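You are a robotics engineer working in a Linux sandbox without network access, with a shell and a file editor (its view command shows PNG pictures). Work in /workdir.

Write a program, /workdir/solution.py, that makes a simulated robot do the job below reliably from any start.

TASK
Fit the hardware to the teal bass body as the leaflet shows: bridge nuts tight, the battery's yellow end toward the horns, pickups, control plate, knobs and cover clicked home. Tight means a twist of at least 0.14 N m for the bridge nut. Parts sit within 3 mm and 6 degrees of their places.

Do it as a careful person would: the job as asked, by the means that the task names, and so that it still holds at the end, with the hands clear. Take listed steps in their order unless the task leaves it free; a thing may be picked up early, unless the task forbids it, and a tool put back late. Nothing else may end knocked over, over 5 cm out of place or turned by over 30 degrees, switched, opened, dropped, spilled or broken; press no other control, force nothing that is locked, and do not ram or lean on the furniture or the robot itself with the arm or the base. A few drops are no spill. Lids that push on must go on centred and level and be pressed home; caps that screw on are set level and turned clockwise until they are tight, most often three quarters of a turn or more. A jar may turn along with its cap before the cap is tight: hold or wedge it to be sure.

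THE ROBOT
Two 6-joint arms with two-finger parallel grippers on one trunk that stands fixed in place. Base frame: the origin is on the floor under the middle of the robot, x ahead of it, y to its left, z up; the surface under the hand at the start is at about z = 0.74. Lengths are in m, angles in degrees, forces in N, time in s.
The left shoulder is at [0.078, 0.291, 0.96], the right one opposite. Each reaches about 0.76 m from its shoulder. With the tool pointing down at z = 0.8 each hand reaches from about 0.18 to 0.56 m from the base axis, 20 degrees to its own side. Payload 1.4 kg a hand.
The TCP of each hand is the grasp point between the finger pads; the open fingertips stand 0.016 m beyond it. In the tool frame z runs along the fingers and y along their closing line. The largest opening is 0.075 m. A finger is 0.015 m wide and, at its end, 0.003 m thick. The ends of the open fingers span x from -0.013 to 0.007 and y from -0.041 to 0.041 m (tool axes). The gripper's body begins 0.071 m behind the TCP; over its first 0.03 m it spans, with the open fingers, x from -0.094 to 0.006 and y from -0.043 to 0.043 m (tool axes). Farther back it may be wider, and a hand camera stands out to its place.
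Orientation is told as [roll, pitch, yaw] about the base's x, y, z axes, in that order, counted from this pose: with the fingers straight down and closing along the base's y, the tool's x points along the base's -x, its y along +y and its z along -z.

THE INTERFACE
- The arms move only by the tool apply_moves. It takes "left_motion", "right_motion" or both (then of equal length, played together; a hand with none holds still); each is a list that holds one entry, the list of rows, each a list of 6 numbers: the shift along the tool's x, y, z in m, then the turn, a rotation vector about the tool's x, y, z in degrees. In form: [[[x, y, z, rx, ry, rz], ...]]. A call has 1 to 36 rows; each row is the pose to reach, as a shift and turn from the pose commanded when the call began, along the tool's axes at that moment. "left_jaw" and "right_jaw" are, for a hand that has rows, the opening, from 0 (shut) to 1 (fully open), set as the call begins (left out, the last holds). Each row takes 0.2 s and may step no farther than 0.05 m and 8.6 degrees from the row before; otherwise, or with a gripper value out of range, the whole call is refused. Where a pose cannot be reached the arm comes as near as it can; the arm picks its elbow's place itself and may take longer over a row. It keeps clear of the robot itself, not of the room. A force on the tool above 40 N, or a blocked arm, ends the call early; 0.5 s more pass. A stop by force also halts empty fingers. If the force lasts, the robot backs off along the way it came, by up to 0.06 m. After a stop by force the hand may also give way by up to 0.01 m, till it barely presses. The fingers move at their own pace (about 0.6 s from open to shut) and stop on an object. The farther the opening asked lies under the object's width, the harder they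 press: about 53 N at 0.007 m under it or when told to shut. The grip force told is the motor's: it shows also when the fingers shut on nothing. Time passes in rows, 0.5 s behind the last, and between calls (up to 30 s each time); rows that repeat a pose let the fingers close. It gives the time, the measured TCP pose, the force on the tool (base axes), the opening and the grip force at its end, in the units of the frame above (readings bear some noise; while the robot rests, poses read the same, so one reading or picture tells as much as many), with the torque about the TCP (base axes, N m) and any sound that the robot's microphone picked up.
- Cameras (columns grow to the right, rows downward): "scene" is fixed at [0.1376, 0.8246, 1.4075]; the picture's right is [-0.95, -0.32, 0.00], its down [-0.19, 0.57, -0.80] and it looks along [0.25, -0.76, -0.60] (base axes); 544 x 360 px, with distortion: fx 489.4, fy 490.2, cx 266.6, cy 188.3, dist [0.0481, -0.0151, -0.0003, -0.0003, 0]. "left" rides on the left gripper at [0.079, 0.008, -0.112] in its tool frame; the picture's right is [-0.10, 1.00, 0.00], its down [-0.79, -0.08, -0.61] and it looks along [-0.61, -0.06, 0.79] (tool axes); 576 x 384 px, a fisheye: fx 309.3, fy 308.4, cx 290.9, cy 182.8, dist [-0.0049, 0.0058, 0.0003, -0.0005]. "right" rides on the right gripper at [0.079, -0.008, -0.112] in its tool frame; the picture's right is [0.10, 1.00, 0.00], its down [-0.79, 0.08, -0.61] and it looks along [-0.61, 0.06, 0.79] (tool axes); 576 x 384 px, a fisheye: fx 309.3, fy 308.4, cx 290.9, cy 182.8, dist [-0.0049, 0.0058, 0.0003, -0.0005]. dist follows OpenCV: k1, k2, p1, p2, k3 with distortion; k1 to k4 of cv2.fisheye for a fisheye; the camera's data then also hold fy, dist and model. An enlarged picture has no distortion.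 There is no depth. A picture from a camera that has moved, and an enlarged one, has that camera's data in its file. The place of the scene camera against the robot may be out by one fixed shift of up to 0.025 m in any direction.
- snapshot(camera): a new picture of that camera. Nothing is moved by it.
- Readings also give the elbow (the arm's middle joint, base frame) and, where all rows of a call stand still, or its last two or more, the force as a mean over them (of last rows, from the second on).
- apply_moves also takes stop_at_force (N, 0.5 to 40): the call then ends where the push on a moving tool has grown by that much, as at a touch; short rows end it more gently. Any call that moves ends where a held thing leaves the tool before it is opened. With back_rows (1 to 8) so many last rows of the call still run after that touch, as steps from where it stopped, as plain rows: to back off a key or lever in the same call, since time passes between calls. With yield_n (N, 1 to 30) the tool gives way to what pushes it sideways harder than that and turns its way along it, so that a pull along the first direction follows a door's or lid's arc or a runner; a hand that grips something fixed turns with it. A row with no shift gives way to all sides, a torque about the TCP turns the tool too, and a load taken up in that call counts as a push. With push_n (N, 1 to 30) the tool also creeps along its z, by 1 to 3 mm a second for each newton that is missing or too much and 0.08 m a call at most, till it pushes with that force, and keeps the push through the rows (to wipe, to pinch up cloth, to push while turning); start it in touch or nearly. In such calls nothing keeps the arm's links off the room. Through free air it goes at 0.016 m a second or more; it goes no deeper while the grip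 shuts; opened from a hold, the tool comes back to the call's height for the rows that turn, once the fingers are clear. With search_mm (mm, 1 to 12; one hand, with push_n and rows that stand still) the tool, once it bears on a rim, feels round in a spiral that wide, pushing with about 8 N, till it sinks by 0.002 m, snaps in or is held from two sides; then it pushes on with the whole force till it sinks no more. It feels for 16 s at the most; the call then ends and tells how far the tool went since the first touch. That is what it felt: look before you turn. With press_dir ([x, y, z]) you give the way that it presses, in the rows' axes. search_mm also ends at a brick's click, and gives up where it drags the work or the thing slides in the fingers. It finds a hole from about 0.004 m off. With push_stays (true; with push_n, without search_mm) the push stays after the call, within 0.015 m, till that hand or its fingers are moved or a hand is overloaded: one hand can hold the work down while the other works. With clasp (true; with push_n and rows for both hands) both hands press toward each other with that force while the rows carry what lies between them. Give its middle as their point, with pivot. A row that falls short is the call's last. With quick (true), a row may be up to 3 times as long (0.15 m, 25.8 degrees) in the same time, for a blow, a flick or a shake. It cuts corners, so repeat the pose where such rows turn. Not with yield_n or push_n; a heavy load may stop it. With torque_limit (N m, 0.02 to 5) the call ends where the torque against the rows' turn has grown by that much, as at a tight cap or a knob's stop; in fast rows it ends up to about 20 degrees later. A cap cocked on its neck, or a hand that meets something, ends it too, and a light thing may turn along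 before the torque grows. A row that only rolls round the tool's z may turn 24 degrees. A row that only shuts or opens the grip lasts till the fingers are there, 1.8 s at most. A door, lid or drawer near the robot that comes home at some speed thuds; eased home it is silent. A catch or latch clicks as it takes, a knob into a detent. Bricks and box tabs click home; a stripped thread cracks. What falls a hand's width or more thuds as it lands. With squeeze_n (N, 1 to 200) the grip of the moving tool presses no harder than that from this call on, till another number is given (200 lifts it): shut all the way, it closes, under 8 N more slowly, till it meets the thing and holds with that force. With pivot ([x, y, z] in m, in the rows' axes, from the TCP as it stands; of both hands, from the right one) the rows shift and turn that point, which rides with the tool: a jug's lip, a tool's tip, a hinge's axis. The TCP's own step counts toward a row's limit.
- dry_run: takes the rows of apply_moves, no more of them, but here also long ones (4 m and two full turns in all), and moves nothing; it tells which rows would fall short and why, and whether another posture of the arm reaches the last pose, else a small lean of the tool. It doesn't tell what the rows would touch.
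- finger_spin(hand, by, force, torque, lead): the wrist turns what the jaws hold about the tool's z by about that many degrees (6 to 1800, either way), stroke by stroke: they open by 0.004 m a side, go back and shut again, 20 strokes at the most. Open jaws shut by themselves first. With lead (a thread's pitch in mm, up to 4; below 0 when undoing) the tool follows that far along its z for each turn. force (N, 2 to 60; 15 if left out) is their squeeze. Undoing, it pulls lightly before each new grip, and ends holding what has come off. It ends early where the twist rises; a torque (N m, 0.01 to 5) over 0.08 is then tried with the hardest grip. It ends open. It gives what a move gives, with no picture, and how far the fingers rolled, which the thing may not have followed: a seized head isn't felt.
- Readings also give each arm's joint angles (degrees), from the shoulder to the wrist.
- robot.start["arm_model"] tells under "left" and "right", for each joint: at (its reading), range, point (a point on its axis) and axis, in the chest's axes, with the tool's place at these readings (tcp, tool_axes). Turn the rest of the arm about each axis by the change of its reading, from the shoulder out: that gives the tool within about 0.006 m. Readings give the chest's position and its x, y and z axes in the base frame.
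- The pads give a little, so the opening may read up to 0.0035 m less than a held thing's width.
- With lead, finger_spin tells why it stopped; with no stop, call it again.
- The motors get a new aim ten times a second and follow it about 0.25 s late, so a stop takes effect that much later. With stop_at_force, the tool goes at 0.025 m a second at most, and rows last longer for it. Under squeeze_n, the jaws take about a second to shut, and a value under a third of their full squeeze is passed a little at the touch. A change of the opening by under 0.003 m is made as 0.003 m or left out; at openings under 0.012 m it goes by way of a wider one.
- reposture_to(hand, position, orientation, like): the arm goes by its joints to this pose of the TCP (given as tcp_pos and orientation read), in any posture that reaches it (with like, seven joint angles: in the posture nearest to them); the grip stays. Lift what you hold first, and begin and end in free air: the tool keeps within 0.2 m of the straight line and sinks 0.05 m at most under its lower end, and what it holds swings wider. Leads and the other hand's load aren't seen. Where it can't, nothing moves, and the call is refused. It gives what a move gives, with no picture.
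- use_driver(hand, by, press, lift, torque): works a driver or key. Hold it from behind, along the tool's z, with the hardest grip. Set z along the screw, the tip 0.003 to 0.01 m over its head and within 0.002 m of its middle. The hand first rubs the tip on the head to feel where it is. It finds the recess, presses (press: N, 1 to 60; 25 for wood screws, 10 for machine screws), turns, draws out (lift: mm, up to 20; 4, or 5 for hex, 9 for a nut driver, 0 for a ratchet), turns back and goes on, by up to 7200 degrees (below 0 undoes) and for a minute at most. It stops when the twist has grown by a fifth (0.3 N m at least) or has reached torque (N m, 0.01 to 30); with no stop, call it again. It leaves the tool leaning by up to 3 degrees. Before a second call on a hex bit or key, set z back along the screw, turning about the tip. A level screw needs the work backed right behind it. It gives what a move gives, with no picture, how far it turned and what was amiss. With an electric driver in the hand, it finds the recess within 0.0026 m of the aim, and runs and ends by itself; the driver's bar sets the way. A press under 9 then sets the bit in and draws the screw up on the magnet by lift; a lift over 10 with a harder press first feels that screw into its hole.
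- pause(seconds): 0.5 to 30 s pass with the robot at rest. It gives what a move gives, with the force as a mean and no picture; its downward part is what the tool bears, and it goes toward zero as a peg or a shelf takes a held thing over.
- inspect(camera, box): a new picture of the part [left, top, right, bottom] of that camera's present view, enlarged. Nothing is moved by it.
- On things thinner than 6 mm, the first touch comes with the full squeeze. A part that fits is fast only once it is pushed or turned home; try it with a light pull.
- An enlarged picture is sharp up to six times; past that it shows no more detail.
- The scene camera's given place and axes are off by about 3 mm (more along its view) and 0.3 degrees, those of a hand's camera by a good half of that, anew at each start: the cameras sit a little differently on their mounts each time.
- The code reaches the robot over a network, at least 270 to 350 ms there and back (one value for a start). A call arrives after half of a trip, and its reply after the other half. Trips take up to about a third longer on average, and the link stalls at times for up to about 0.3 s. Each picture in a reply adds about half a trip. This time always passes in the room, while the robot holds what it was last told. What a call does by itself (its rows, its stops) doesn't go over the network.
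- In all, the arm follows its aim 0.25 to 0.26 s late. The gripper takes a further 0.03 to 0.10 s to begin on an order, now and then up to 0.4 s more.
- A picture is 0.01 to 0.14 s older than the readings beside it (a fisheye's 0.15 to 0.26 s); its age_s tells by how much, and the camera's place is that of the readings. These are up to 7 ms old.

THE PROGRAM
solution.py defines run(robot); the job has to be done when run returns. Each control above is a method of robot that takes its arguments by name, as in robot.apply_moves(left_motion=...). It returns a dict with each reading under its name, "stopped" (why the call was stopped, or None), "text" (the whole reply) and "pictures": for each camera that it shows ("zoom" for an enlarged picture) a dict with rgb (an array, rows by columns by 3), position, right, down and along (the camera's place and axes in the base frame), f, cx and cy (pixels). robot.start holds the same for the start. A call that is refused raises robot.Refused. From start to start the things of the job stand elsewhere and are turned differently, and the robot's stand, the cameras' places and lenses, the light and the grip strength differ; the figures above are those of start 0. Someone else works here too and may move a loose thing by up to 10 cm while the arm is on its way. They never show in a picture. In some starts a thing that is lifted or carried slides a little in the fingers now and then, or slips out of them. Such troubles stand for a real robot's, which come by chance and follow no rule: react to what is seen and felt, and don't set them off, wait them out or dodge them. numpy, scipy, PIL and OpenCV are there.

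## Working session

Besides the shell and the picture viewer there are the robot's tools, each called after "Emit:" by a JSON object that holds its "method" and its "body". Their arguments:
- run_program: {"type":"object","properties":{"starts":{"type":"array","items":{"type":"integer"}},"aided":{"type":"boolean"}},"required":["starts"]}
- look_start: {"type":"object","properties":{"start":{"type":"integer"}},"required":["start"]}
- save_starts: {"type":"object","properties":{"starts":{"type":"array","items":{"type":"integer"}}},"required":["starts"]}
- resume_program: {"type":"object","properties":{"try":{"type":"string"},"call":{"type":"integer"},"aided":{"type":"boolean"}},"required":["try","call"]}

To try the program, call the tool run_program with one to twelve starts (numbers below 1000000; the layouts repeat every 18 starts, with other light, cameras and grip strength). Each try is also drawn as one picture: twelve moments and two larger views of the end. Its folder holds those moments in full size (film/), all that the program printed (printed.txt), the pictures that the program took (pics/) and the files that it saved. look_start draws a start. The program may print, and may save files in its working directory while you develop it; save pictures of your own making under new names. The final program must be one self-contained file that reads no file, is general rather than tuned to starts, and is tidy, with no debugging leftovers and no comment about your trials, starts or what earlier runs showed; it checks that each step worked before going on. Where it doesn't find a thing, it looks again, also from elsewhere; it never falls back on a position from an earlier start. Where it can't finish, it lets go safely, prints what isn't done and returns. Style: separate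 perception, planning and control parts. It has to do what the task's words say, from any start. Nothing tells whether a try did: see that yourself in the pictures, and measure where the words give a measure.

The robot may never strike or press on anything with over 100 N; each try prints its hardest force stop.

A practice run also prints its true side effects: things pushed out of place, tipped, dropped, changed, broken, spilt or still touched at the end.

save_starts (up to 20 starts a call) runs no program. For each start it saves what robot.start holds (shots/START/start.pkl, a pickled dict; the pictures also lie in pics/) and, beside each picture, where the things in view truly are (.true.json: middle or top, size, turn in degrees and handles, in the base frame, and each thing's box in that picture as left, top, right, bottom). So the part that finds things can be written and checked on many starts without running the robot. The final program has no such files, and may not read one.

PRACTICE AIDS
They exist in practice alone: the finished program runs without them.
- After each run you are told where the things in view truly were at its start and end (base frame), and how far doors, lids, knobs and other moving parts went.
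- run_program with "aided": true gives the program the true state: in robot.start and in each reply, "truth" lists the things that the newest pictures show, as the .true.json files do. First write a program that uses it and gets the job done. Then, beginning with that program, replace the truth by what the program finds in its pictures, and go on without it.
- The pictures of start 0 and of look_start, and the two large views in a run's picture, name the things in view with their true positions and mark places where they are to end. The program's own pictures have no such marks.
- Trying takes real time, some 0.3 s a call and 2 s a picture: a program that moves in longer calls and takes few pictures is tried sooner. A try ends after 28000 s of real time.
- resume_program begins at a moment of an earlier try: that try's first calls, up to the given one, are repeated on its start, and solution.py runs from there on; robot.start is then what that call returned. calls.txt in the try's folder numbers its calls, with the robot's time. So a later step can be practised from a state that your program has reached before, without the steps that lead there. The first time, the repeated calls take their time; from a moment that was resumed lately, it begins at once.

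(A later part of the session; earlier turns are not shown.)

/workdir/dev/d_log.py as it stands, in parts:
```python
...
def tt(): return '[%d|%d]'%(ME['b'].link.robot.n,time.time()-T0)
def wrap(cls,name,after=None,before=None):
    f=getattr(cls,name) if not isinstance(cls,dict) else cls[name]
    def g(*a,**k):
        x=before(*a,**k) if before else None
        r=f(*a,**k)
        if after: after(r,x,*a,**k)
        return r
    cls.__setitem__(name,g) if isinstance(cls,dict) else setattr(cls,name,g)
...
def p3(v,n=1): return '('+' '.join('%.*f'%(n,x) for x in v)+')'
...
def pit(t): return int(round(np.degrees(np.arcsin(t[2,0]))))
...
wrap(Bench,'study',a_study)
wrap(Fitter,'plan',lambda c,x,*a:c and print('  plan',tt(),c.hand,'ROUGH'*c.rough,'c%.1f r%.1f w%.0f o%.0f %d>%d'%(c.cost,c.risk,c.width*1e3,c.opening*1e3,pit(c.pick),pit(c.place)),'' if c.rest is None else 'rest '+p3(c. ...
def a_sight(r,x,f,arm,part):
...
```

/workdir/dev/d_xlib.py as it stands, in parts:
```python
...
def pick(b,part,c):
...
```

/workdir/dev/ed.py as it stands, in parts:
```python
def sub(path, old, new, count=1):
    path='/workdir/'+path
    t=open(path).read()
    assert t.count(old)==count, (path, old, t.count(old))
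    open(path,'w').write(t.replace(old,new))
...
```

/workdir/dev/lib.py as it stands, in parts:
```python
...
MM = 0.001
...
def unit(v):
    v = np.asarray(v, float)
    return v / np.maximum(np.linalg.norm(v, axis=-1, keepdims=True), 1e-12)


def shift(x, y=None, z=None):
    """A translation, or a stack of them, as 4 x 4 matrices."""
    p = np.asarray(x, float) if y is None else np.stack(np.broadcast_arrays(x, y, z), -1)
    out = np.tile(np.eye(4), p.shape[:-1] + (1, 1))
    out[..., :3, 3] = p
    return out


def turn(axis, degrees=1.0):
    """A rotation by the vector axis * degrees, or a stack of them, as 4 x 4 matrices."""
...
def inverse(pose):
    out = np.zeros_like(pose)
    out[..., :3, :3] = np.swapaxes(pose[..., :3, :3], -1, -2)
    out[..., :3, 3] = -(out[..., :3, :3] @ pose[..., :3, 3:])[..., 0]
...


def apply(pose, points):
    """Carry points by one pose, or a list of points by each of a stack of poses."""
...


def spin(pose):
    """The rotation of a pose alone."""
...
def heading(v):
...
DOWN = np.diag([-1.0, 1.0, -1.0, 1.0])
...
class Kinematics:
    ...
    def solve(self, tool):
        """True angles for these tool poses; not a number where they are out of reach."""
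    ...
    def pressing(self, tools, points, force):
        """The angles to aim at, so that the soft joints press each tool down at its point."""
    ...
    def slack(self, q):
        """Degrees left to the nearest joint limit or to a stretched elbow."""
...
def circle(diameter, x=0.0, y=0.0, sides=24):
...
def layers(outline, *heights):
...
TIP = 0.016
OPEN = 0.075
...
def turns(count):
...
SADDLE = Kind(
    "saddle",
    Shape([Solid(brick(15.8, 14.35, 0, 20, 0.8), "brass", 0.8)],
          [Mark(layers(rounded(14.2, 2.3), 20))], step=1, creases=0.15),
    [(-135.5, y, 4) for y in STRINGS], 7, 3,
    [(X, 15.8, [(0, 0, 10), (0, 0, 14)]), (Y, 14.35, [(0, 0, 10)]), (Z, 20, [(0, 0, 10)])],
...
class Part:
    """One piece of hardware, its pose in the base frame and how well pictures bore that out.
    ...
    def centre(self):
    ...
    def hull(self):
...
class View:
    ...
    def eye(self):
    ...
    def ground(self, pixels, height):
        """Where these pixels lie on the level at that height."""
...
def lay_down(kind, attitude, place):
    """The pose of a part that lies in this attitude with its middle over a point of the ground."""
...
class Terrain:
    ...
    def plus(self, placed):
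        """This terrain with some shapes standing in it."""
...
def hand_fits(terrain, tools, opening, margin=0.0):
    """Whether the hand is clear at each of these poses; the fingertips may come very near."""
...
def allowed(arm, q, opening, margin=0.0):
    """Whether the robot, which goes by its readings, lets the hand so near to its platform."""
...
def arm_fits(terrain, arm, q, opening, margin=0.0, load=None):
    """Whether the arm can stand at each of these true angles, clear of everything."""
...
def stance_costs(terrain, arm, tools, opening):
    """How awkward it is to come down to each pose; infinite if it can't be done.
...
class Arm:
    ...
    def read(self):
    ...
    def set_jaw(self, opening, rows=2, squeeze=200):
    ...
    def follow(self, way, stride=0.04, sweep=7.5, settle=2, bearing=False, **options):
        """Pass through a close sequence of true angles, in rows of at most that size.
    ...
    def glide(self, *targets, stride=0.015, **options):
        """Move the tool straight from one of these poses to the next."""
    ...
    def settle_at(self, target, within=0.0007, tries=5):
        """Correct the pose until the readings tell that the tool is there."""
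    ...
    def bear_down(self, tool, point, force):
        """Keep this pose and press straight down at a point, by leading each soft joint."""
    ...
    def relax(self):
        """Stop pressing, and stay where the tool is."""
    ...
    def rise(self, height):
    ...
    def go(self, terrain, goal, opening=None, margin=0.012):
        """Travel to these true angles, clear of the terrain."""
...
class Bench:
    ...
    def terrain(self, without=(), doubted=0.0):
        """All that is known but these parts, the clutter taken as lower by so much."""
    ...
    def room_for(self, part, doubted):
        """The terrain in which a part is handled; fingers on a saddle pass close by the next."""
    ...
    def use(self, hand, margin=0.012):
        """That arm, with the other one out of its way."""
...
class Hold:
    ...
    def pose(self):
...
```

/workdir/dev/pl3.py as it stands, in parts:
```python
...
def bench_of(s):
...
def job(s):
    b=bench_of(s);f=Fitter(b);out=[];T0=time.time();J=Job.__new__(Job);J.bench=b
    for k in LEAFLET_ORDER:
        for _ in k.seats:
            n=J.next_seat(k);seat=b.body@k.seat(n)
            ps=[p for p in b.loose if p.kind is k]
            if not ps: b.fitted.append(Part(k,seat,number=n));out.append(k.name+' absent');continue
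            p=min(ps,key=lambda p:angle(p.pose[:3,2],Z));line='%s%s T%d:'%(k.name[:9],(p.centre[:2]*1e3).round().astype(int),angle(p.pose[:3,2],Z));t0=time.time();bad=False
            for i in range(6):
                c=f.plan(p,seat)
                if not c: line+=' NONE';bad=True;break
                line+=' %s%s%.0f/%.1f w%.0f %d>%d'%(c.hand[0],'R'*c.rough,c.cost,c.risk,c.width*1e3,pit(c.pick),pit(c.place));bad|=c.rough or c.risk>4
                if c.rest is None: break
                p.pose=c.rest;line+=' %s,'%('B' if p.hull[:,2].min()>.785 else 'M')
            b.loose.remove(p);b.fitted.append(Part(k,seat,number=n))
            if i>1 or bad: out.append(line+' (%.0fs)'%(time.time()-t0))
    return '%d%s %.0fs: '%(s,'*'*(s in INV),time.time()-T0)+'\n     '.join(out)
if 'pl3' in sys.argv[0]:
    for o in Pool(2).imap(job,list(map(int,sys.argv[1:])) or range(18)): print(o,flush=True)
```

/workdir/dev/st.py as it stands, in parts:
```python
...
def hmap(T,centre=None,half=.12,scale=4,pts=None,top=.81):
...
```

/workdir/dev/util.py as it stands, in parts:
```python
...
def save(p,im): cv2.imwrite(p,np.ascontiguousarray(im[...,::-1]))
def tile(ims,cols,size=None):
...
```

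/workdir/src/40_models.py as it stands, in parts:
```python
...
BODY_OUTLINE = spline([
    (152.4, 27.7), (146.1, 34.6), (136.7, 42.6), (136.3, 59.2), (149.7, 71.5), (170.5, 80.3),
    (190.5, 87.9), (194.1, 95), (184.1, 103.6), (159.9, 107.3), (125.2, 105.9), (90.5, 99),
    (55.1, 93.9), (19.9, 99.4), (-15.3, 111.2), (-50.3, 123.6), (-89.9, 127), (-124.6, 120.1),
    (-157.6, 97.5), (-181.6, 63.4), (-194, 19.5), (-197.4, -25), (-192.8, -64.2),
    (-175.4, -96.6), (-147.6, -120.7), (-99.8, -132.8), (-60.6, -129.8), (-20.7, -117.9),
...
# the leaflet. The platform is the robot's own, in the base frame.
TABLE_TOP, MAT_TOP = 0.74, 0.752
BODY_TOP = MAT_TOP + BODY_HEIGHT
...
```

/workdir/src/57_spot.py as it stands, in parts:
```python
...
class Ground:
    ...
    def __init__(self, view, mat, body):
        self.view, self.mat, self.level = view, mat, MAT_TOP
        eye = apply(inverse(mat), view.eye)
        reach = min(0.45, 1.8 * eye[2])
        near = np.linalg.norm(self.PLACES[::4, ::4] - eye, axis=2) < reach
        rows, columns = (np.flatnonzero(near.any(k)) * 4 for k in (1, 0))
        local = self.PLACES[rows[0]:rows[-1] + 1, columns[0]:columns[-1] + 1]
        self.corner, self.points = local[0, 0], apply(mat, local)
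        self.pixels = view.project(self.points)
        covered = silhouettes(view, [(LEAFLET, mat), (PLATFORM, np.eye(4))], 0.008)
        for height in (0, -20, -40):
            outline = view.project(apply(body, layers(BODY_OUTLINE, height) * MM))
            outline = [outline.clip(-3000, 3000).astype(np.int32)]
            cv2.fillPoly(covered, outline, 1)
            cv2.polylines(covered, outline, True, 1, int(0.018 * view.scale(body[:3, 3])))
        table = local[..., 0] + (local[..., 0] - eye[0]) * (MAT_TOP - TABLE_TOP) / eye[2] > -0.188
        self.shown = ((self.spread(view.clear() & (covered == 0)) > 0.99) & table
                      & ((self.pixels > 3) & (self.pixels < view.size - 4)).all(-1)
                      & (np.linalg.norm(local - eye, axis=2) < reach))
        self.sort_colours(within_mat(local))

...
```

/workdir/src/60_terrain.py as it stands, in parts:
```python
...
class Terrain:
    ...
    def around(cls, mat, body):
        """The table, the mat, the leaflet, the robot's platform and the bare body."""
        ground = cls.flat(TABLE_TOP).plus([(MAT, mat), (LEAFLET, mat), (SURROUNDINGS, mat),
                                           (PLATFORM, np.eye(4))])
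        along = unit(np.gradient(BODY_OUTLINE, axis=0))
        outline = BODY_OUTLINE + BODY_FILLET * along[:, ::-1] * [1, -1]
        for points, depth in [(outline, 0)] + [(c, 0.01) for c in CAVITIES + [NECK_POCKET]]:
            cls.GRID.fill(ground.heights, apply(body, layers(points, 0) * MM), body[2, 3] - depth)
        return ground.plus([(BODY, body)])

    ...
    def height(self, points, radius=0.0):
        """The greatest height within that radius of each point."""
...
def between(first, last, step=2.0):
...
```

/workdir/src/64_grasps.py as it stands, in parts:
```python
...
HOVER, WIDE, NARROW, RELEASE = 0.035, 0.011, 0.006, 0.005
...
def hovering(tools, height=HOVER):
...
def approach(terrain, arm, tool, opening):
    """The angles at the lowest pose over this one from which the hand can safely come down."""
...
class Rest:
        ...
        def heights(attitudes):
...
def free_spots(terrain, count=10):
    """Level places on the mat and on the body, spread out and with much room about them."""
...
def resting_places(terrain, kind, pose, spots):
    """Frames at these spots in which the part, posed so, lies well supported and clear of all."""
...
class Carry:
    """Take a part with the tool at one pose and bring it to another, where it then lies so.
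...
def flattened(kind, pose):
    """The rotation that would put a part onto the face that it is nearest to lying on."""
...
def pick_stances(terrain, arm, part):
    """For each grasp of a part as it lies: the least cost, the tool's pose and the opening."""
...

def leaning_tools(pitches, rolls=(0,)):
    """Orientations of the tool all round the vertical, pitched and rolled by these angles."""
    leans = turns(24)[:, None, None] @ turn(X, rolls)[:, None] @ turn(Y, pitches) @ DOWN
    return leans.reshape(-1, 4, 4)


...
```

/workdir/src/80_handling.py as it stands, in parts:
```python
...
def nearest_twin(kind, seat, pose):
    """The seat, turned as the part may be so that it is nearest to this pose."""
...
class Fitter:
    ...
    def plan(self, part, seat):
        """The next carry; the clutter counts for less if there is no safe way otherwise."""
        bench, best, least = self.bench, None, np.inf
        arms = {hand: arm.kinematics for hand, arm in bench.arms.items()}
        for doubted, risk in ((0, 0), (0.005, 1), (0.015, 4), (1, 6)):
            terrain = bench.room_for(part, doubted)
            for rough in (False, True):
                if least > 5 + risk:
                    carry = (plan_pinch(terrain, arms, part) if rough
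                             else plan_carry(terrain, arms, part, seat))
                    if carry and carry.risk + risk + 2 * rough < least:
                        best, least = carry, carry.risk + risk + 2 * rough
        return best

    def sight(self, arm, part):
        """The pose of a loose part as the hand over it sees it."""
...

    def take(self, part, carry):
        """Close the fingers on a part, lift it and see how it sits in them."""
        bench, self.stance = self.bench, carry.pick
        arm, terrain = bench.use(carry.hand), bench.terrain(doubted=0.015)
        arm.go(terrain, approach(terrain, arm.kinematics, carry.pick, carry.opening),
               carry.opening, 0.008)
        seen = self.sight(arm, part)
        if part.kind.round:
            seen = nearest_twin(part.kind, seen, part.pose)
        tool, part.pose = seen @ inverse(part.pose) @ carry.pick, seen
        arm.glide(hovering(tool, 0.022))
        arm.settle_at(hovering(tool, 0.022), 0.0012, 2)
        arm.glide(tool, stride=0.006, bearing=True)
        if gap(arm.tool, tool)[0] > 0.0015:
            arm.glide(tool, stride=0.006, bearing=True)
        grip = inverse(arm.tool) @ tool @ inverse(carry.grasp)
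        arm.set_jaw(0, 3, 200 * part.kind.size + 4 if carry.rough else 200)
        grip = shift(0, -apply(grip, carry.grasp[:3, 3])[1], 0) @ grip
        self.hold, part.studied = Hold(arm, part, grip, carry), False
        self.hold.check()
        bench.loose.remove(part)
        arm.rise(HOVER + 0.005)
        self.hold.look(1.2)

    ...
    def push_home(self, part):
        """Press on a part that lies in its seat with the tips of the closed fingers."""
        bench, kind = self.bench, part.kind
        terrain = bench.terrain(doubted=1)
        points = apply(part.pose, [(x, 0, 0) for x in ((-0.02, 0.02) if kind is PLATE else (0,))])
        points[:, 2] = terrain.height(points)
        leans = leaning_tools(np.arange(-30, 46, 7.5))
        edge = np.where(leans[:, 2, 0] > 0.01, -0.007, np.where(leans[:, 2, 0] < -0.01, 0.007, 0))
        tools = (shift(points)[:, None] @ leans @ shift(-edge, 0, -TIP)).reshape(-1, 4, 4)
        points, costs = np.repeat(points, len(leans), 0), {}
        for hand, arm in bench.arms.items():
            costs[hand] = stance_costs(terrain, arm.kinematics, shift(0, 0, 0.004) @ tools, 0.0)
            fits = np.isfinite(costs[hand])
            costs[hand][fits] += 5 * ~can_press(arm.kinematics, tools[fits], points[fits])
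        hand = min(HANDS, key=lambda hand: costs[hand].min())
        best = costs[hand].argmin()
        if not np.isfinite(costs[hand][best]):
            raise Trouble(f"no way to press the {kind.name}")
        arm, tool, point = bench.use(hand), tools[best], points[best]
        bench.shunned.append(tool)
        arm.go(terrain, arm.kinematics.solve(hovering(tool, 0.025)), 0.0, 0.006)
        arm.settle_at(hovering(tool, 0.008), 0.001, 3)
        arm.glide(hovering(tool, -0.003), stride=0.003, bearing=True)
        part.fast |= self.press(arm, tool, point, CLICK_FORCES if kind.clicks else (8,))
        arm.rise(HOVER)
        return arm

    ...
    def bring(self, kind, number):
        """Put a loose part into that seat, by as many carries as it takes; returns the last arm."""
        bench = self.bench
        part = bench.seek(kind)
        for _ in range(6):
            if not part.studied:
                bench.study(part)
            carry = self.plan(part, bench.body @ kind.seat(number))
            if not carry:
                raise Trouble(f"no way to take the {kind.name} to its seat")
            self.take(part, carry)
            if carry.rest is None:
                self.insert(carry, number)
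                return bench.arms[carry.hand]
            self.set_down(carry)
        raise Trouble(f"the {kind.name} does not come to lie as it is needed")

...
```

```bash
top -bn1 | head -12; cat /tmp/bash_jobs.1000/06d7f369f5f9/stderr | tail -5; kill -- -$(cat /tmp/bash_jobs.1000/06d7f369f5f9/pid)
```

```text
top - 05:28:25 up  6:25,  0 users,  load average: 0.00, 0.04, 0.25
Tasks: 87 total, 1 running, 86 sleep, 0 d-sleep, 0 stopped, 0 zombie
%Cpu(s):  0.0 us,  2.4 sy,  0.0 ni, 97.6 id,  0.0 wa,  0.0 hi,  0.0 si,  0.0 st 
MiB Mem :   3984.7 total,   3629.1 free,    401.1 used,    157.1 buff/cache     
MiB Swap:      0.0 total,      0.0 free,      0.0 used.   3583.6 avail Mem 

  PID USER      PR  NI    VIRT    RES    SHR S  %CPU  %MEM     TIME+ COMMAND
    1 root      10 -10   68032  14520   9984 S   4.9   0.4   2:04.86 process_a+
 9238 agent     20   0    8484   5592   3332 R   4.9   0.1   0:00.01 top
    2 root      20   0       0      0      0 S   0.0   0.0   0:00.01 kthreadd
    3 root      20   0       0      0      0 S   0.0   0.0   0:00.00 pool_work+
    4 root       0 -20       0      0      0 I   0.0   0.0   0:00.00 kworker/R+
```

```bash
cd /workdir/dev && python3 - <<'EOF'
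t=open('pl3.py').read()
t=t.replace("    for o in Pool(2).imap(job,list(map(int,sys.argv[1:])) or range(18)): print(o,flush=True)","    for s in map(int,sys.argv[1:]): print(job(s),flush=True)")
open('pl3.py','w').write(t)
EOF
export OMP_NUM_THREADS=1; (timeout 500 python3 pl3.py 7 0 1 2 3 4 5 6 9 > /tmp/p1 2>&1 &  timeout 500 python3 pl3.py 8 14 16 10 11 12 13 15 17 > /tmp/p2 2>&1; wait); cat /tmp/p1 /tmp/p2
```

```text
7* 25s: saddle[167 157] T89: NONE (4s)
0* 20s: bridge nu[620 443] T153: l11/4.2 w24 -44>23 M, l3/2.2 w24 -45>45 (5s)
1* 18s: 
2* 20s: battery c[ 557 -427] T27: r6/4.4 w32 -19>-23 (1s)
3* 16s: knob[ 281 -383] T0: rR3/3.0 w20 10>10 M, r2/1.2 w19 0>0 (4s)
4* 13s: slim pick[ 395 -201] T88: r14/1.6 w32 -45>45 B, l7/1.3 w20 45>-45 B, l1/1.1 w20 0>0 (3s)
     control p[ 422 -272] T76: r11/4.2 w46 31>-45 M, l2/2.0 w46 -15>-15 (1s)
5* 22s: wide pick[ 647 -369] T0: rR5/4.5 w40 10>10 M, r2/1.5 w36 -15>-15 (3s)
     control p[ 479 -331] T78: r16/1.5 w22 7>7 M, l9/3.0 w46 -56>22 M, l2/1.9 w46 -15>-15 (1s)
6* 12s: 
9* 17s: slim pick[ 219 -218] T116: rR4/3.8 w36 20>20 M, r14/1.1 w32 37>-53 B, r4/3.1 w20 -75>15 (3s)
     saddle[211  77] T88: l13/1.1 w20 1>0 M, l8/2.5 w16 -52>34 M, l1/1.1 w16 -8>-8 (3s)
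     saddle[287 342] T179: l15/1.5 w14 30>-52 B, r8/1.4 w14 30>-52 M, l1/1.1 w16 -8>-8 (3s)
8* 29s: slim pick[ 272 -502] T90: r14/1.2 w32 30>-60 B, r7/1.5 w20 -52>38 M, r1/1.1 w20 0>0 (5s)
     saddle[221 -55] T90: NONE (4s)
14 10s: saddle[181 147] T89: lR2/2.2 w24 0>0 M, l8/1.4 w14 30>-52 M, l1/1.1 w16 -8>-8 (3s)
16 23s: 
10* 18s: slim pick[ 506 -398] T88: r14/1.1 w32 37>-53 B, r7/1.5 w20 -52>38 M, r1/1.1 w20 0>0 (3s)
11* 14s: control p[ 599 -408] T78: r16/1.8 w22 -7>-7 M, r9/3.0 w46 -56>23 M, r2/1.9 w46 -15>-15 (1s)
     battery[ 701 -333] T0: rR5/3.8 w49 -50>-50 B, l10/3.7 w48 -38>-37 (2s)
12 14s: bridge[632 352] T0: l14/2.9 w48 -38>-38 M, r10/1.2 w48 7>7 M, l6/2.2 w48 -30>-30 (1s)
13 14s: slim pick[ 658 -411] T89: rR6/5.2 w36 -50>-50 M, r13/1.5 w32 -45>45 B, l5/2.2 w20 60>-30 (5s)
     bridge nu[479 324] T89: l6/4.2 w24 -43>45 (1s)
15 9s: saddle[179 371] T0: lR3/2.4 w20 10>10 M, l1/1.1 w16 -8>-8 (1s)
17 13s: 
```

```bash
cd /workdir/dev && cat > pn1.py <<'EOF'
from pl3 import *
def contacts(part,leans):
    shape=part.kind.shape
    points=apply(part.pose,np.vstack([shape.point,shape.skin]));points=points[::max(1,len(points)//400)]
    x,y,z=np.moveaxis(apply(inverse(leans).astype('f'),points.astype('f')),-1,0)
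    inside = np.minimum(np.minimum(0.015 - z, 0.007 - x), 0.81 * (x + 0.0176 - 0.715 * z))
    sides = [[np.where(inside > rim, side * y, -1).max(1) for side in (1, -1)] for rim in (0, -0.0025, 0.0025)]
    width, loose, tight = np.sum(sides, 1)
    touches = [(inside > 0) & (side * y > far[:, None] - 0.0012) for side, far in zip((1, -1), sides[0])]
    one, other = (np.stack([(touch * x).sum(1), (touch * z).sum(1)], -1) / np.maximum(touch.sum(1), 1)[:, None] for touch in touches)
    skew = np.linalg.norm(one - other, axis=1) / np.maximum(width, MM)
    lever = np.linalg.norm((one + other) / 2 - apply(inverse(leans),part.centre[None])[:,0,::2], axis=1)
    cost = (loose - tight) / 0.003 + (skew / 0.35) ** 2 + lever / 0.008
    return leans@shift(0,(sides[0][0]-sides[0][1])/2,0),width,np.where((width > 0.008) & (width < OPEN - 0.008),cost,np.inf)
def explore(s,kind,near,N=60000):
    b=bench_of(s);p=min([p for p in b.loose if p.kind is kind],key=lambda p:np.linalg.norm(p.centre[:2]-np.array(near)*MM))
    print(s,(p.centre*1e3).round(1),p.pose[:3,2].round(2),'mat edge',apply(b.mat,[-.159,0,0]).round(3))
    rng=np.random.default_rng(0);T=b.terrain([p],1);around=T.plus([(kind.shape,p.pose)])
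    P=rng.uniform([0,-35,-60,-14,-8,7,-1],[360,35,60,10,12,20,1],(N,7))
    leans=shift(p.centre)@turn(Z,P[:,0])@turn(X,P[:,1])@turn(Y,P[:,2])@DOWN@shift(-P[:,3]*MM,0,P[:,4]*MM-TIP)
    R=[contacts(p,l) for l in np.array_split(leans,N//3000)];tools,width,cost=(np.concatenate(c) for c in zip(*R))
    g=cost<8;P,tools,width,cost=P[g],tools[g],width[g],cost[g];print('contact ok',g.sum())
    op=width+P[:,5]*MM;tools=tools@shift(0,P[:,6]*(P[:,5]-6)/2*MM,0)
    hf=hand_fits(around,tools,op);print('hand fits',hf.sum())
    for h,a in b.arms.items():
        q=a.kinematics.solve(tools[hf]);print(h,'slack',(a.kinematics.slack(q)>3).sum(),'allowed',((a.kinematics.slack(q)>3)&allowed(a.kinematics,q,op[hf])).sum(),'fits',arm_fits(around,a.kinematics,q,op[hf]).sum())
        c=stance_costs(around,a.kinematics,tools[hf],op[hf]);print('  stance ok',np.isfinite(c).sum())
        for k in np.argsort(c+cost[hf])[:6]:
            if np.isfinite(c[k]): print('   ',P[hf][k].round(0),'w%.1f contact %.1f stance %.1f'%(width[hf][k]*1e3,cost[hf][k],c[k]))
    return b,p,T
if 'pn1' in sys.argv[0]:
    ims=[]
    for a in ((7,SADDLE,(168,158)),(8,SADDLE,(220,-57))):
        b,p,T=explore(*a);ims.append(hmap(T,p.centre,.11,5,p.hull,.86))
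    save('/tmp/a.png',tile(ims,2,(550,550)))
EOF
export OMP_NUM_THREADS=1; time timeout 500 python3 pn1.py
```

```text
7 [166.9 157.1 747.8] [0. 1. 0.] mat edge [ 0.18 -0.03  0.75]
contact ok 54310
hand fits 4
left slack 4 allowed 0 fits 0
  stance ok 0
right slack 1 allowed 0 fits 0
  stance ok 0
8 [220.9 -55.  747.1] [ 0.89  0.45 -0.  ] mat edge [ 0.24 -0.12  0.75]
contact ok 53432
hand fits 32
left slack 19 allowed 5 fits 6
  stance ok 2
    [293.  -2. -12. -12.  -2.  10.  -0.] w19.4 contact 1.7 stance 1.1
    [343.  14.  -2. -12.  -2.  14.   0.] w17.3 contact 4.5 stance 1.8
right slack 18 allowed 9 fits 9
  stance ok 6
    [55. -2. -6. -9. -3.  9. -1.] w17.8 contact 2.2 stance 1.0
    [ 17. -14.  -6.  -9.  -3.  15.  -1.] w16.5 contact 3.4 stance 1.7
    [ 32. -18.  -1.  -6.  -4.  14.  -1.] w14.7 contact 4.2 stance 1.9
    [21. -8. -5. -5. -4. 16.  1.] w15.9 contact 5.5 stance 1.3
    [ 20. -10.  -6. -11.  -4.  11.   1.] w15.5 contact 5.6 stance 1.5
    [ 79.   8. -51.  -3.  -8.  17.  -0.] w10.2 contact 6.2 stance 2.4
real	0m6.925s
user	0m6.524s
sys	0m0.397s
```

View /tmp/a.png

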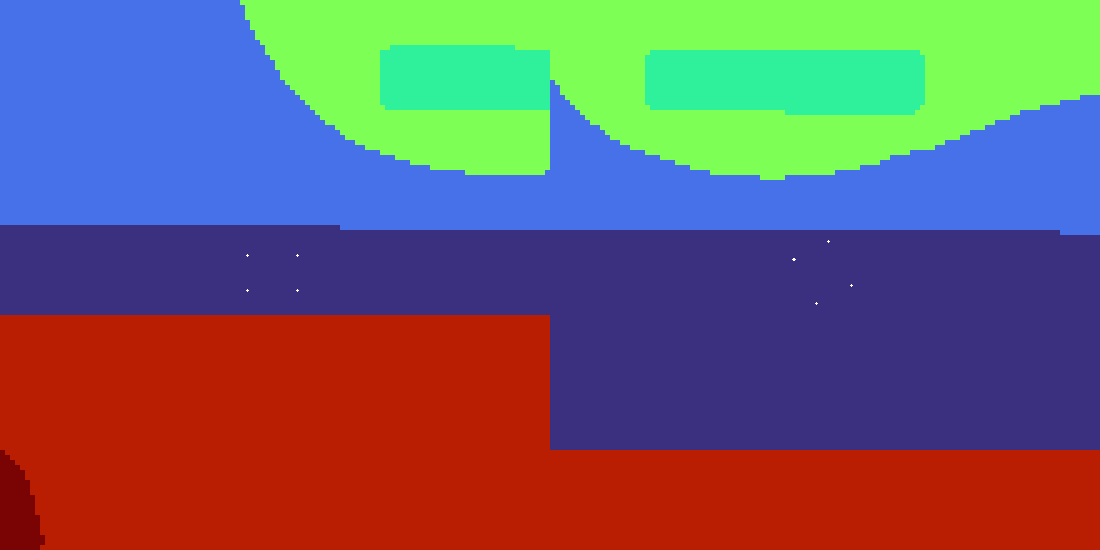

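```bash
cd /workdir/dev && python3 - <<'EOF'
from ed import *
between('src/64_grasps.py','def leaning_tools(',None,'''def pinch_contacts(part, tools):
    """For pads that close on a part from each pose: the middle, the width and how poor the hold."""
    points = np.vstack([part.kind.shape.point, part.kind.shape.skin])
    local = (inverse(tools) @ part.pose).astype(np.float32)
    x, y, z = np.moveaxis(apply(local, points[::1 + len(points) // 500].astype(np.float32)), -1, 0)
    inside = np.minimum(np.minimum(0.015 - z, 0.007 - x), 0.81 * (x + 0.0176 - 0.715 * z))
    sides = [[np.where(inside > rim, side * y, -1).max(1) for side in (1, -1)]
             for rim in (0, -0.0025, 0.0025)]
    width, loose, tight = np.sum(sides, 1)
    touches = [(inside > 0) & (side * y > far[:, None] - 0.0012)
               for side, far in zip((1, -1), sides[0])]
    one, other = (np.stack([(touch * x).sum(1), (touch * z).sum(1)], -1)
                  / np.maximum(touch.sum(1), 1)[:, None] for touch in touches)
    skew = np.linalg.norm(one - other, axis=1) / np.maximum(width, MM)
    weight = apply(local, part.kind.middle[None])[:, 0, ::2]
    cost = ((loose - tight) / 0.003 + (skew / 0.35) ** 2
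            + np.linalg.norm((one + other) / 2 - weight, axis=1) / 0.008)
    return (sides[0][0] - sides[0][1]) / 2, width + MM, np.where(width > 0.008, cost, np.inf)


def pinches(terrain, hand, arm, part, rng):
    """Rough carries as far as the taking goes, found by trying at random; the best come first.

    A try is a yaw, roll and pitch, a shift aside and inward, and the room at each finger (mm).
    """
    low, high = np.array([(-999, -35, -60, -8, -8, 3, 3), (999, 35, 60, 14, 12, 10, 10)])
    tries = rng.uniform(low, high, (40000, 7))
    tries[:, 1] *= rng.random(len(tries))
    around = terrain.plus([(part.kind.shape, part.pose)])
    for scatter in (1.0, 0.6, 0.0):
        yaw, roll, pitch, aside, bite = tries.T[:5]
        tools = (shift(part.centre) @ turn(Z, yaw) @ turn(X, roll) @ turn(Y, pitch) @ DOWN
                 @ shift(aside * MM, 0, bite * MM - TIP))
        keep = arm.slack(arm.solve(tools)) > 3
        tries, tools, room = tries[keep], tools[keep], tries[keep, 5:] * MM
        if not keep.any():
            return []
        middle, width, risks = map(np.concatenate, zip(*(
            pinch_contacts(part, batch) for batch in np.array_split(tools, 10))))
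        tools, openings = tools @ shift(0, middle, 0), width + room.sum(1)
        picks = tools @ shift(0, (room[:, 0] - room[:, 1]) / 2, 0)
        risks = np.where((risks < 5) & (openings < OPEN), risks + 1 + 0.002 * (1 / room).sum(1),
                         np.inf)
        keep = np.isfinite(risks)
        risks[keep] += stance_costs(around, arm, picks[keep], openings[keep])
        best = [k for k in np.argsort(risks)[:40] if np.isfinite(risks[k])]
        if not best:
            return []
        tries = np.repeat(tries[best], 4000 // len(best), 0)
        tries = np.clip(tries + scatter * rng.normal(0, (8, 4, 5, 2, 1.5, 1.5, 1.5), tries.shape),
                        low, high)
    return [Carry(risks[k], risks[k], hand, inverse(part.pose) @ tools[k], width[k], openings[k],
                  picks[k], None, rough=True) for k in best[:10]]


def plan_pinch(terrain, arms, part, rng):
    """A rough carry that sets a part which lies awkwardly down in the open, as it lay."""
    kind = part.kind
    options = [carry for hand, arm in arms.items() for carry in pinches(terrain, hand, arm, part, rng)]
    lying = lay_down(kind, flattened(kind, part.pose) @ spin(part.pose), np.zeros(3))
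    places = resting_places(terrain, kind, lying, free_spots(terrain))
    foot = shift(*-part.centre[:2], -part.hull[:, 2].min()) @ part.pose
    for carry, drop in product(sorted(options, key=lambda carry: carry.risk), (0.001, 0.005, 0.01)):
        tools = places @ shift(0, 0, drop) @ foot @ carry.grasp
        costs = stance_costs(terrain, arms[carry.hand], tools, min(carry.width + WIDE, OPEN))
        if np.isfinite(costs).any():
            return replace(carry, place=tools[costs.argmin()], rest=places[costs.argmin()] @ lying)
    return None


def fingertips_at(points):
    """Poses of the tool in which the closed fingers touch down on one of the points, and on which."""
    leans = (turns(24)[:, None] @ turn(Y, np.arange(-60, 46, 7.5)) @ DOWN).reshape(-1, 4, 4)
    tools = shift(points)[:, None] @ leans @ shift(0.007 * np.sign(leans[:, 2, 0].round(2)), 0, -TIP)
    return tools.reshape(-1, 4, 4), np.repeat(points, len(leans), 0)


@dataclass
class Drag:
    """Press on a point of a part with the tool at this pose, and slide both by the move."""
    risk: float
    hand: str
    pick: np.ndarray
    point: np.ndarray
    move: np.ndarray
    opening: float = 0.024


def plan_drag(terrain, arms, part):
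    """The best drag of a part over even ground to where it can be taken."""
    kind, best = part.kind, None
    top = np.r_[part.centre[:2], terrain.plus([(kind.shape, part.pose)]).height(part.centre)]
    tools, _ = fingertips_at(top[None])
    stances = {hand: stance_costs(terrain, arm, shift(0, 0, MM) @ tools, Drag.opening)
               for hand, arm in arms.items()}
    skin, floor = apply(part.pose, kind.shape.skin), part.hull[:, 2].min()
    sunk = np.maximum(terrain.height(skin) - skin[:, 2], 0)
    for direction in turn(Z, heading(terrain.front) + np.arange(0, 360, 22.5))[:, :3, 0]:
        for length in np.arange(0.005, 0.121, 0.005):
            move = length * direction
            ring = part.centre + move + layers(circle(0.012, sides=8), 0)
            if ((terrain.height(skin + move) - skin[:, 2] > sunk.max() + 0.002).any()
                    or (terrain.height(ring) < floor - 0.003).any()):
                break
            if round(length / 0.005) not in (3, 6, 10, 16, 24):
                continue
            moved = Part(kind, shift(move) @ flattened_about(part))
            after = min(pick_stances(terrain, arm, moved)[0].min() for arm in arms.values())
            for hand, costs in stances.items():
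                keep = np.flatnonzero(np.isfinite(costs) & np.isfinite(after))
                ways = shift(np.outer((0.33, 0.67, 1), move) + MM * Z)[:, None] @ tools[keep]
                risks = np.maximum(stance_costs(terrain, arms[hand], ways, 0.0).max(0), costs[keep])
                risks += after + 3 + length / 0.1
                if len(keep) and risks.min() < (best.risk if best else np.inf):
                    best = Drag(risks.min(), hand, tools[keep[risks.argmin()]], top, move)
    return best
''')
sub('src/64_grasps.py','turn(Z, heading(terrain.front) + np.arange(0, 360, 22.5))[:, :3, 0]','turns(16)[:, :3, 0]')
sub('src/64_grasps.py','moved = Part(kind, shift(move) @ flattened_about(part))','''moved = Part(kind, lay_down(kind, flattened(kind, part.pose) @ spin(part.pose),
                                        np.r_[(part.centre + move)[:2], floor]))''')
sub('src/60_terrain.py','''        along = unit(np.gradient(BODY_OUTLINE, axis=0))
''','''        off_table = apply(inverse(mat), cls.GRID.points(0))[..., 0] < TABLE_EDGE
        ground.heights[off_table & (ground.heights < MAT_TOP)] = 0.6
        along = unit(np.gradient(BODY_OUTLINE, axis=0))
''')
sub('src/40_models.py','TABLE_TOP, MAT_TOP = 0.74, 0.752','TABLE_TOP, MAT_TOP, TABLE_EDGE = 0.74, 0.752, -0.188')
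sub('src/57_spot.py','''        table = local[..., 0] + (local[..., 0] - eye[0]) * (MAT_TOP - TABLE_TOP) / eye[2] > -0.188
''','''        table = local[..., 0] + (local[..., 0] - eye[0]) * (MAT_TOP - TABLE_TOP) / eye[2] > TABLE_EDGE
''')
sub('src/80_handling.py','''                    carry = (plan_pinch(terrain, arms, part) if rough''','''                    carry = (plan_pinch(terrain, arms, part, bench.rng) if rough''')
sub('src/80_handling.py','''                        best, least = carry, carry.risk + risk + 2 * rough
        return best
''','''                        best, least = carry, carry.risk + risk + 2 * rough
        drag = plan_drag(bench.room_for(part, 0.005), arms, part) if least > 7 else None
        return drag if drag and drag.risk < least else best
''')
between('src/80_handling.py','    def take(self, part, carry):','''        arm.glide(tool, stride=0.006, bearing=True)
        if gap''','''    def come_over(self, part, move):
        """Bring the hand close over a part; returns its arm and the move's pick as now seen."""
        bench, self.stance = self.bench, move.pick
        arm, terrain = bench.use(move.hand), bench.terrain(doubted=0.015)
        arm.go(terrain, approach(terrain, arm.kinematics, move.pick, move.opening), move.opening,
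               0.008)
        seen = self.sight(arm, part)
        if part.kind.round:
            seen = nearest_twin(part.kind, seen, part.pose)
        tool, part.pose = seen @ inverse(part.pose) @ move.pick, seen
        arm.glide(hovering(tool, 0.022))
        arm.settle_at(hovering(tool, 0.022), 0.0012, 2)
        return arm, tool

    def drag(self, part, drag):
        """Slide a part along under the tips of the closed fingers."""
        arm, tool = self.come_over(part, drag)
        arm.set_jaw(0)
        arm.glide(hovering(tool, -0.003), stride=0.004, bearing=True)
        start, part.studied = arm.tool, False
        moves = shift(np.outer(np.linspace(0, 1, 12), drag.move))
        points = apply(moves, apply(tool @ inverse(drag.pick), drag.point)[None])[:, 0]
        arm.bear_down(start, points[0], 3)
        arm.follow(arm.kinematics.pressing(moves @ start, points, 3), 0.004, bearing=True)
        arm.relax()
        part.pose = shift((arm.tool - start)[:3, 3] * [1, 1, 0]) @ part.pose
        arm.rise(HOVER)

    def take(self, part, carry):
        """Close the fingers on a part, lift it and see how it sits in them."""
        arm, tool = self.come_over(part, carry)
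''')
sub('src/80_handling.py','''        bench.loose.remove(part)
        arm.rise(HOVER + 0.005)''','''        self.bench.loose.remove(part)
        arm.rise(HOVER + 0.005)''')
sub('src/80_handling.py','''        leans = leaning_tools(np.arange(-30, 46, 7.5))
        edge = np.where(leans[:, 2, 0] > 0.01, -0.007, np.where(leans[:, 2, 0] < -0.01, 0.007, 0))
        tools = (shift(points)[:, None] @ leans @ shift(-edge, 0, -TIP)).reshape(-1, 4, 4)
        points, costs = np.repeat(points, len(leans), 0), {}
''','''        (tools, points), costs = fingertips_at(points), {}
''')
sub('src/80_handling.py','''            self.take(part, carry)
            if carry.rest is None:''','''            if isinstance(carry, Drag):
                self.drag(part, carry)
                continue
            self.take(part, carry)
            if carry.rest is None:''')
sub('dev/pl3.py',"""                line+=' %s%s%.0f/%.1f""","""                if isinstance(c,Drag): line+=' %sDRAG%.1f %s p%d y%d,'%(c.hand[0],c.risk,(c.move*1e3).round(),pit(c.pick),heading(c.pick[:3,0]));p.pose=shift(c.move)@p.pose;bad=True;continue
                line+=' %s%s%.0f/%.1f""")
sub('dev/d_log.py',"wrap(Fitter,'plan',lambda c,x,*a:c and print(","wrap(Fitter,'plan',lambda c,x,*a:c and print('  plan DRAG',tt(),c.hand,'r%.1f'%c.risk,p3(c.move*1e3),pit(c.pick),int(heading(c.pick[:3,0]))) if isinstance(c,Drag) else c and print(")
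EOF
python3 build.py; python3 names.py; export OMP_NUM_THREADS=1; (timeout 400 python3 pl3.py 7 0 3 5 9 15 > /tmp/p1 2>&1 &  timeout 400 python3 pl3.py 8 14 11 13 > /tmp/p2 2>&1; wait); cat /tmp/p1 /tmp/p2
```

```text
undefined {}
unused []
unused attrs []
long [610, 614, 973, 1095, 1099, 1147, 1270, 1343, 1384, 1563, 2041, 2054, 2056, 2560, 2654]
7* 41s: saddle[167 157] T89: lR4/4.4 w21 5>5 M, l8/2.2 w14 -53>29 M, l1/1.1 w16 -8>-8 (16s)
0* 23s: bridge nu[620 443] T153: l11/4.2 w24 -44>23 M, l3/2.2 w24 -45>45 (6s)
3* 17s: knob[ 281 -383] T0: rR2/2.1 w20 -4>-4 M, r2/1.2 w19 0>0 (5s)
5* 23s: wide pick[ 647 -369] T0: rR4/3.8 w41 -4>-4 M, r2/1.5 w36 -15>-15 (1s)
     control p[ 479 -331] T78: r16/1.5 w22 7>7 M, l9/3.0 w46 -56>22 M, l2/1.9 w46 -15>-15 (2s)
9* 22s: slim pick[ 219 -218] T116: rR2/2.4 w35 9>9 M, r14/1.6 w32 -38>53 B, l7/1.3 w20 45>-45 B, r1/1.1 w20 0>0 (6s)
     saddle[211  77] T88: l13/1.1 w20 1>0 M, l8/2.5 w16 -52>34 M, l1/1.1 w16 -8>-8 (4s)
     saddle[287 342] T179: l15/1.5 w14 30>-52 B, r8/1.4 w14 30>-52 M, l1/1.1 w16 -8>-8 (4s)
15 13s: saddle[179 371] T0: lR2/2.3 w20 11>11 M, l1/1.1 w16 -8>-8 (3s)
8* 35s: slim pick[ 272 -502] T90: r14/1.2 w32 30>-60 B, r7/1.5 w20 -52>38 M, r1/1.1 w20 0>0 (6s)
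     saddle[221 -55] T90: rR3/3.1 w17 -5>-5 B, r9/1.4 w16 23>-52 M, l2/1.1 w16 -8>-8 (6s)
14 14s: saddle[181 147] T89: lR2/2.2 w24 3>3 M, l8/1.4 w14 30>-52 M, l1/1.1 w16 -8>-8 (6s)
11* 19s: control p[ 599 -408] T78: r16/1.8 w22 -7>-7 M, l5/4.1 w46 -79>0 (1s)
     battery[ 701 -333] T0: rR3/3.2 w50 -51>-51 B, r10/3.6 w48 -38>-38 (2s)
13 15s: slim pick[ 658 -411] T89: rR4/3.6 w36 -39>-39 M, r13/1.5 w32 -45>45 B, l5/2.2 w20 60>-30 (4s)
     bridge nu[479 324] T89: l6/4.2 w24 -43>45 (1s)
```

```bash
cd /workdir && ls && wc -l src/*.py
```

```text
dev
pics
runs
shots
solution.py
src
start0
    27 src/00_head.py
    97 src/10_geometry.py
    92 src/20_arm.py
   189 src/30_shapes.py
    79 src/40_models.py
   164 src/44_parts.py
   216 src/50_views.py
   190 src/54_body.py
   262 src/56_recognise.py
   191 src/57_spot.py
   217 src/60_terrain.py
   375 src/64_grasps.py
   207 src/70_control.py
   296 src/76_bench.py
   453 src/80_handling.py
    64 src/90_job.py
  3119 total
```

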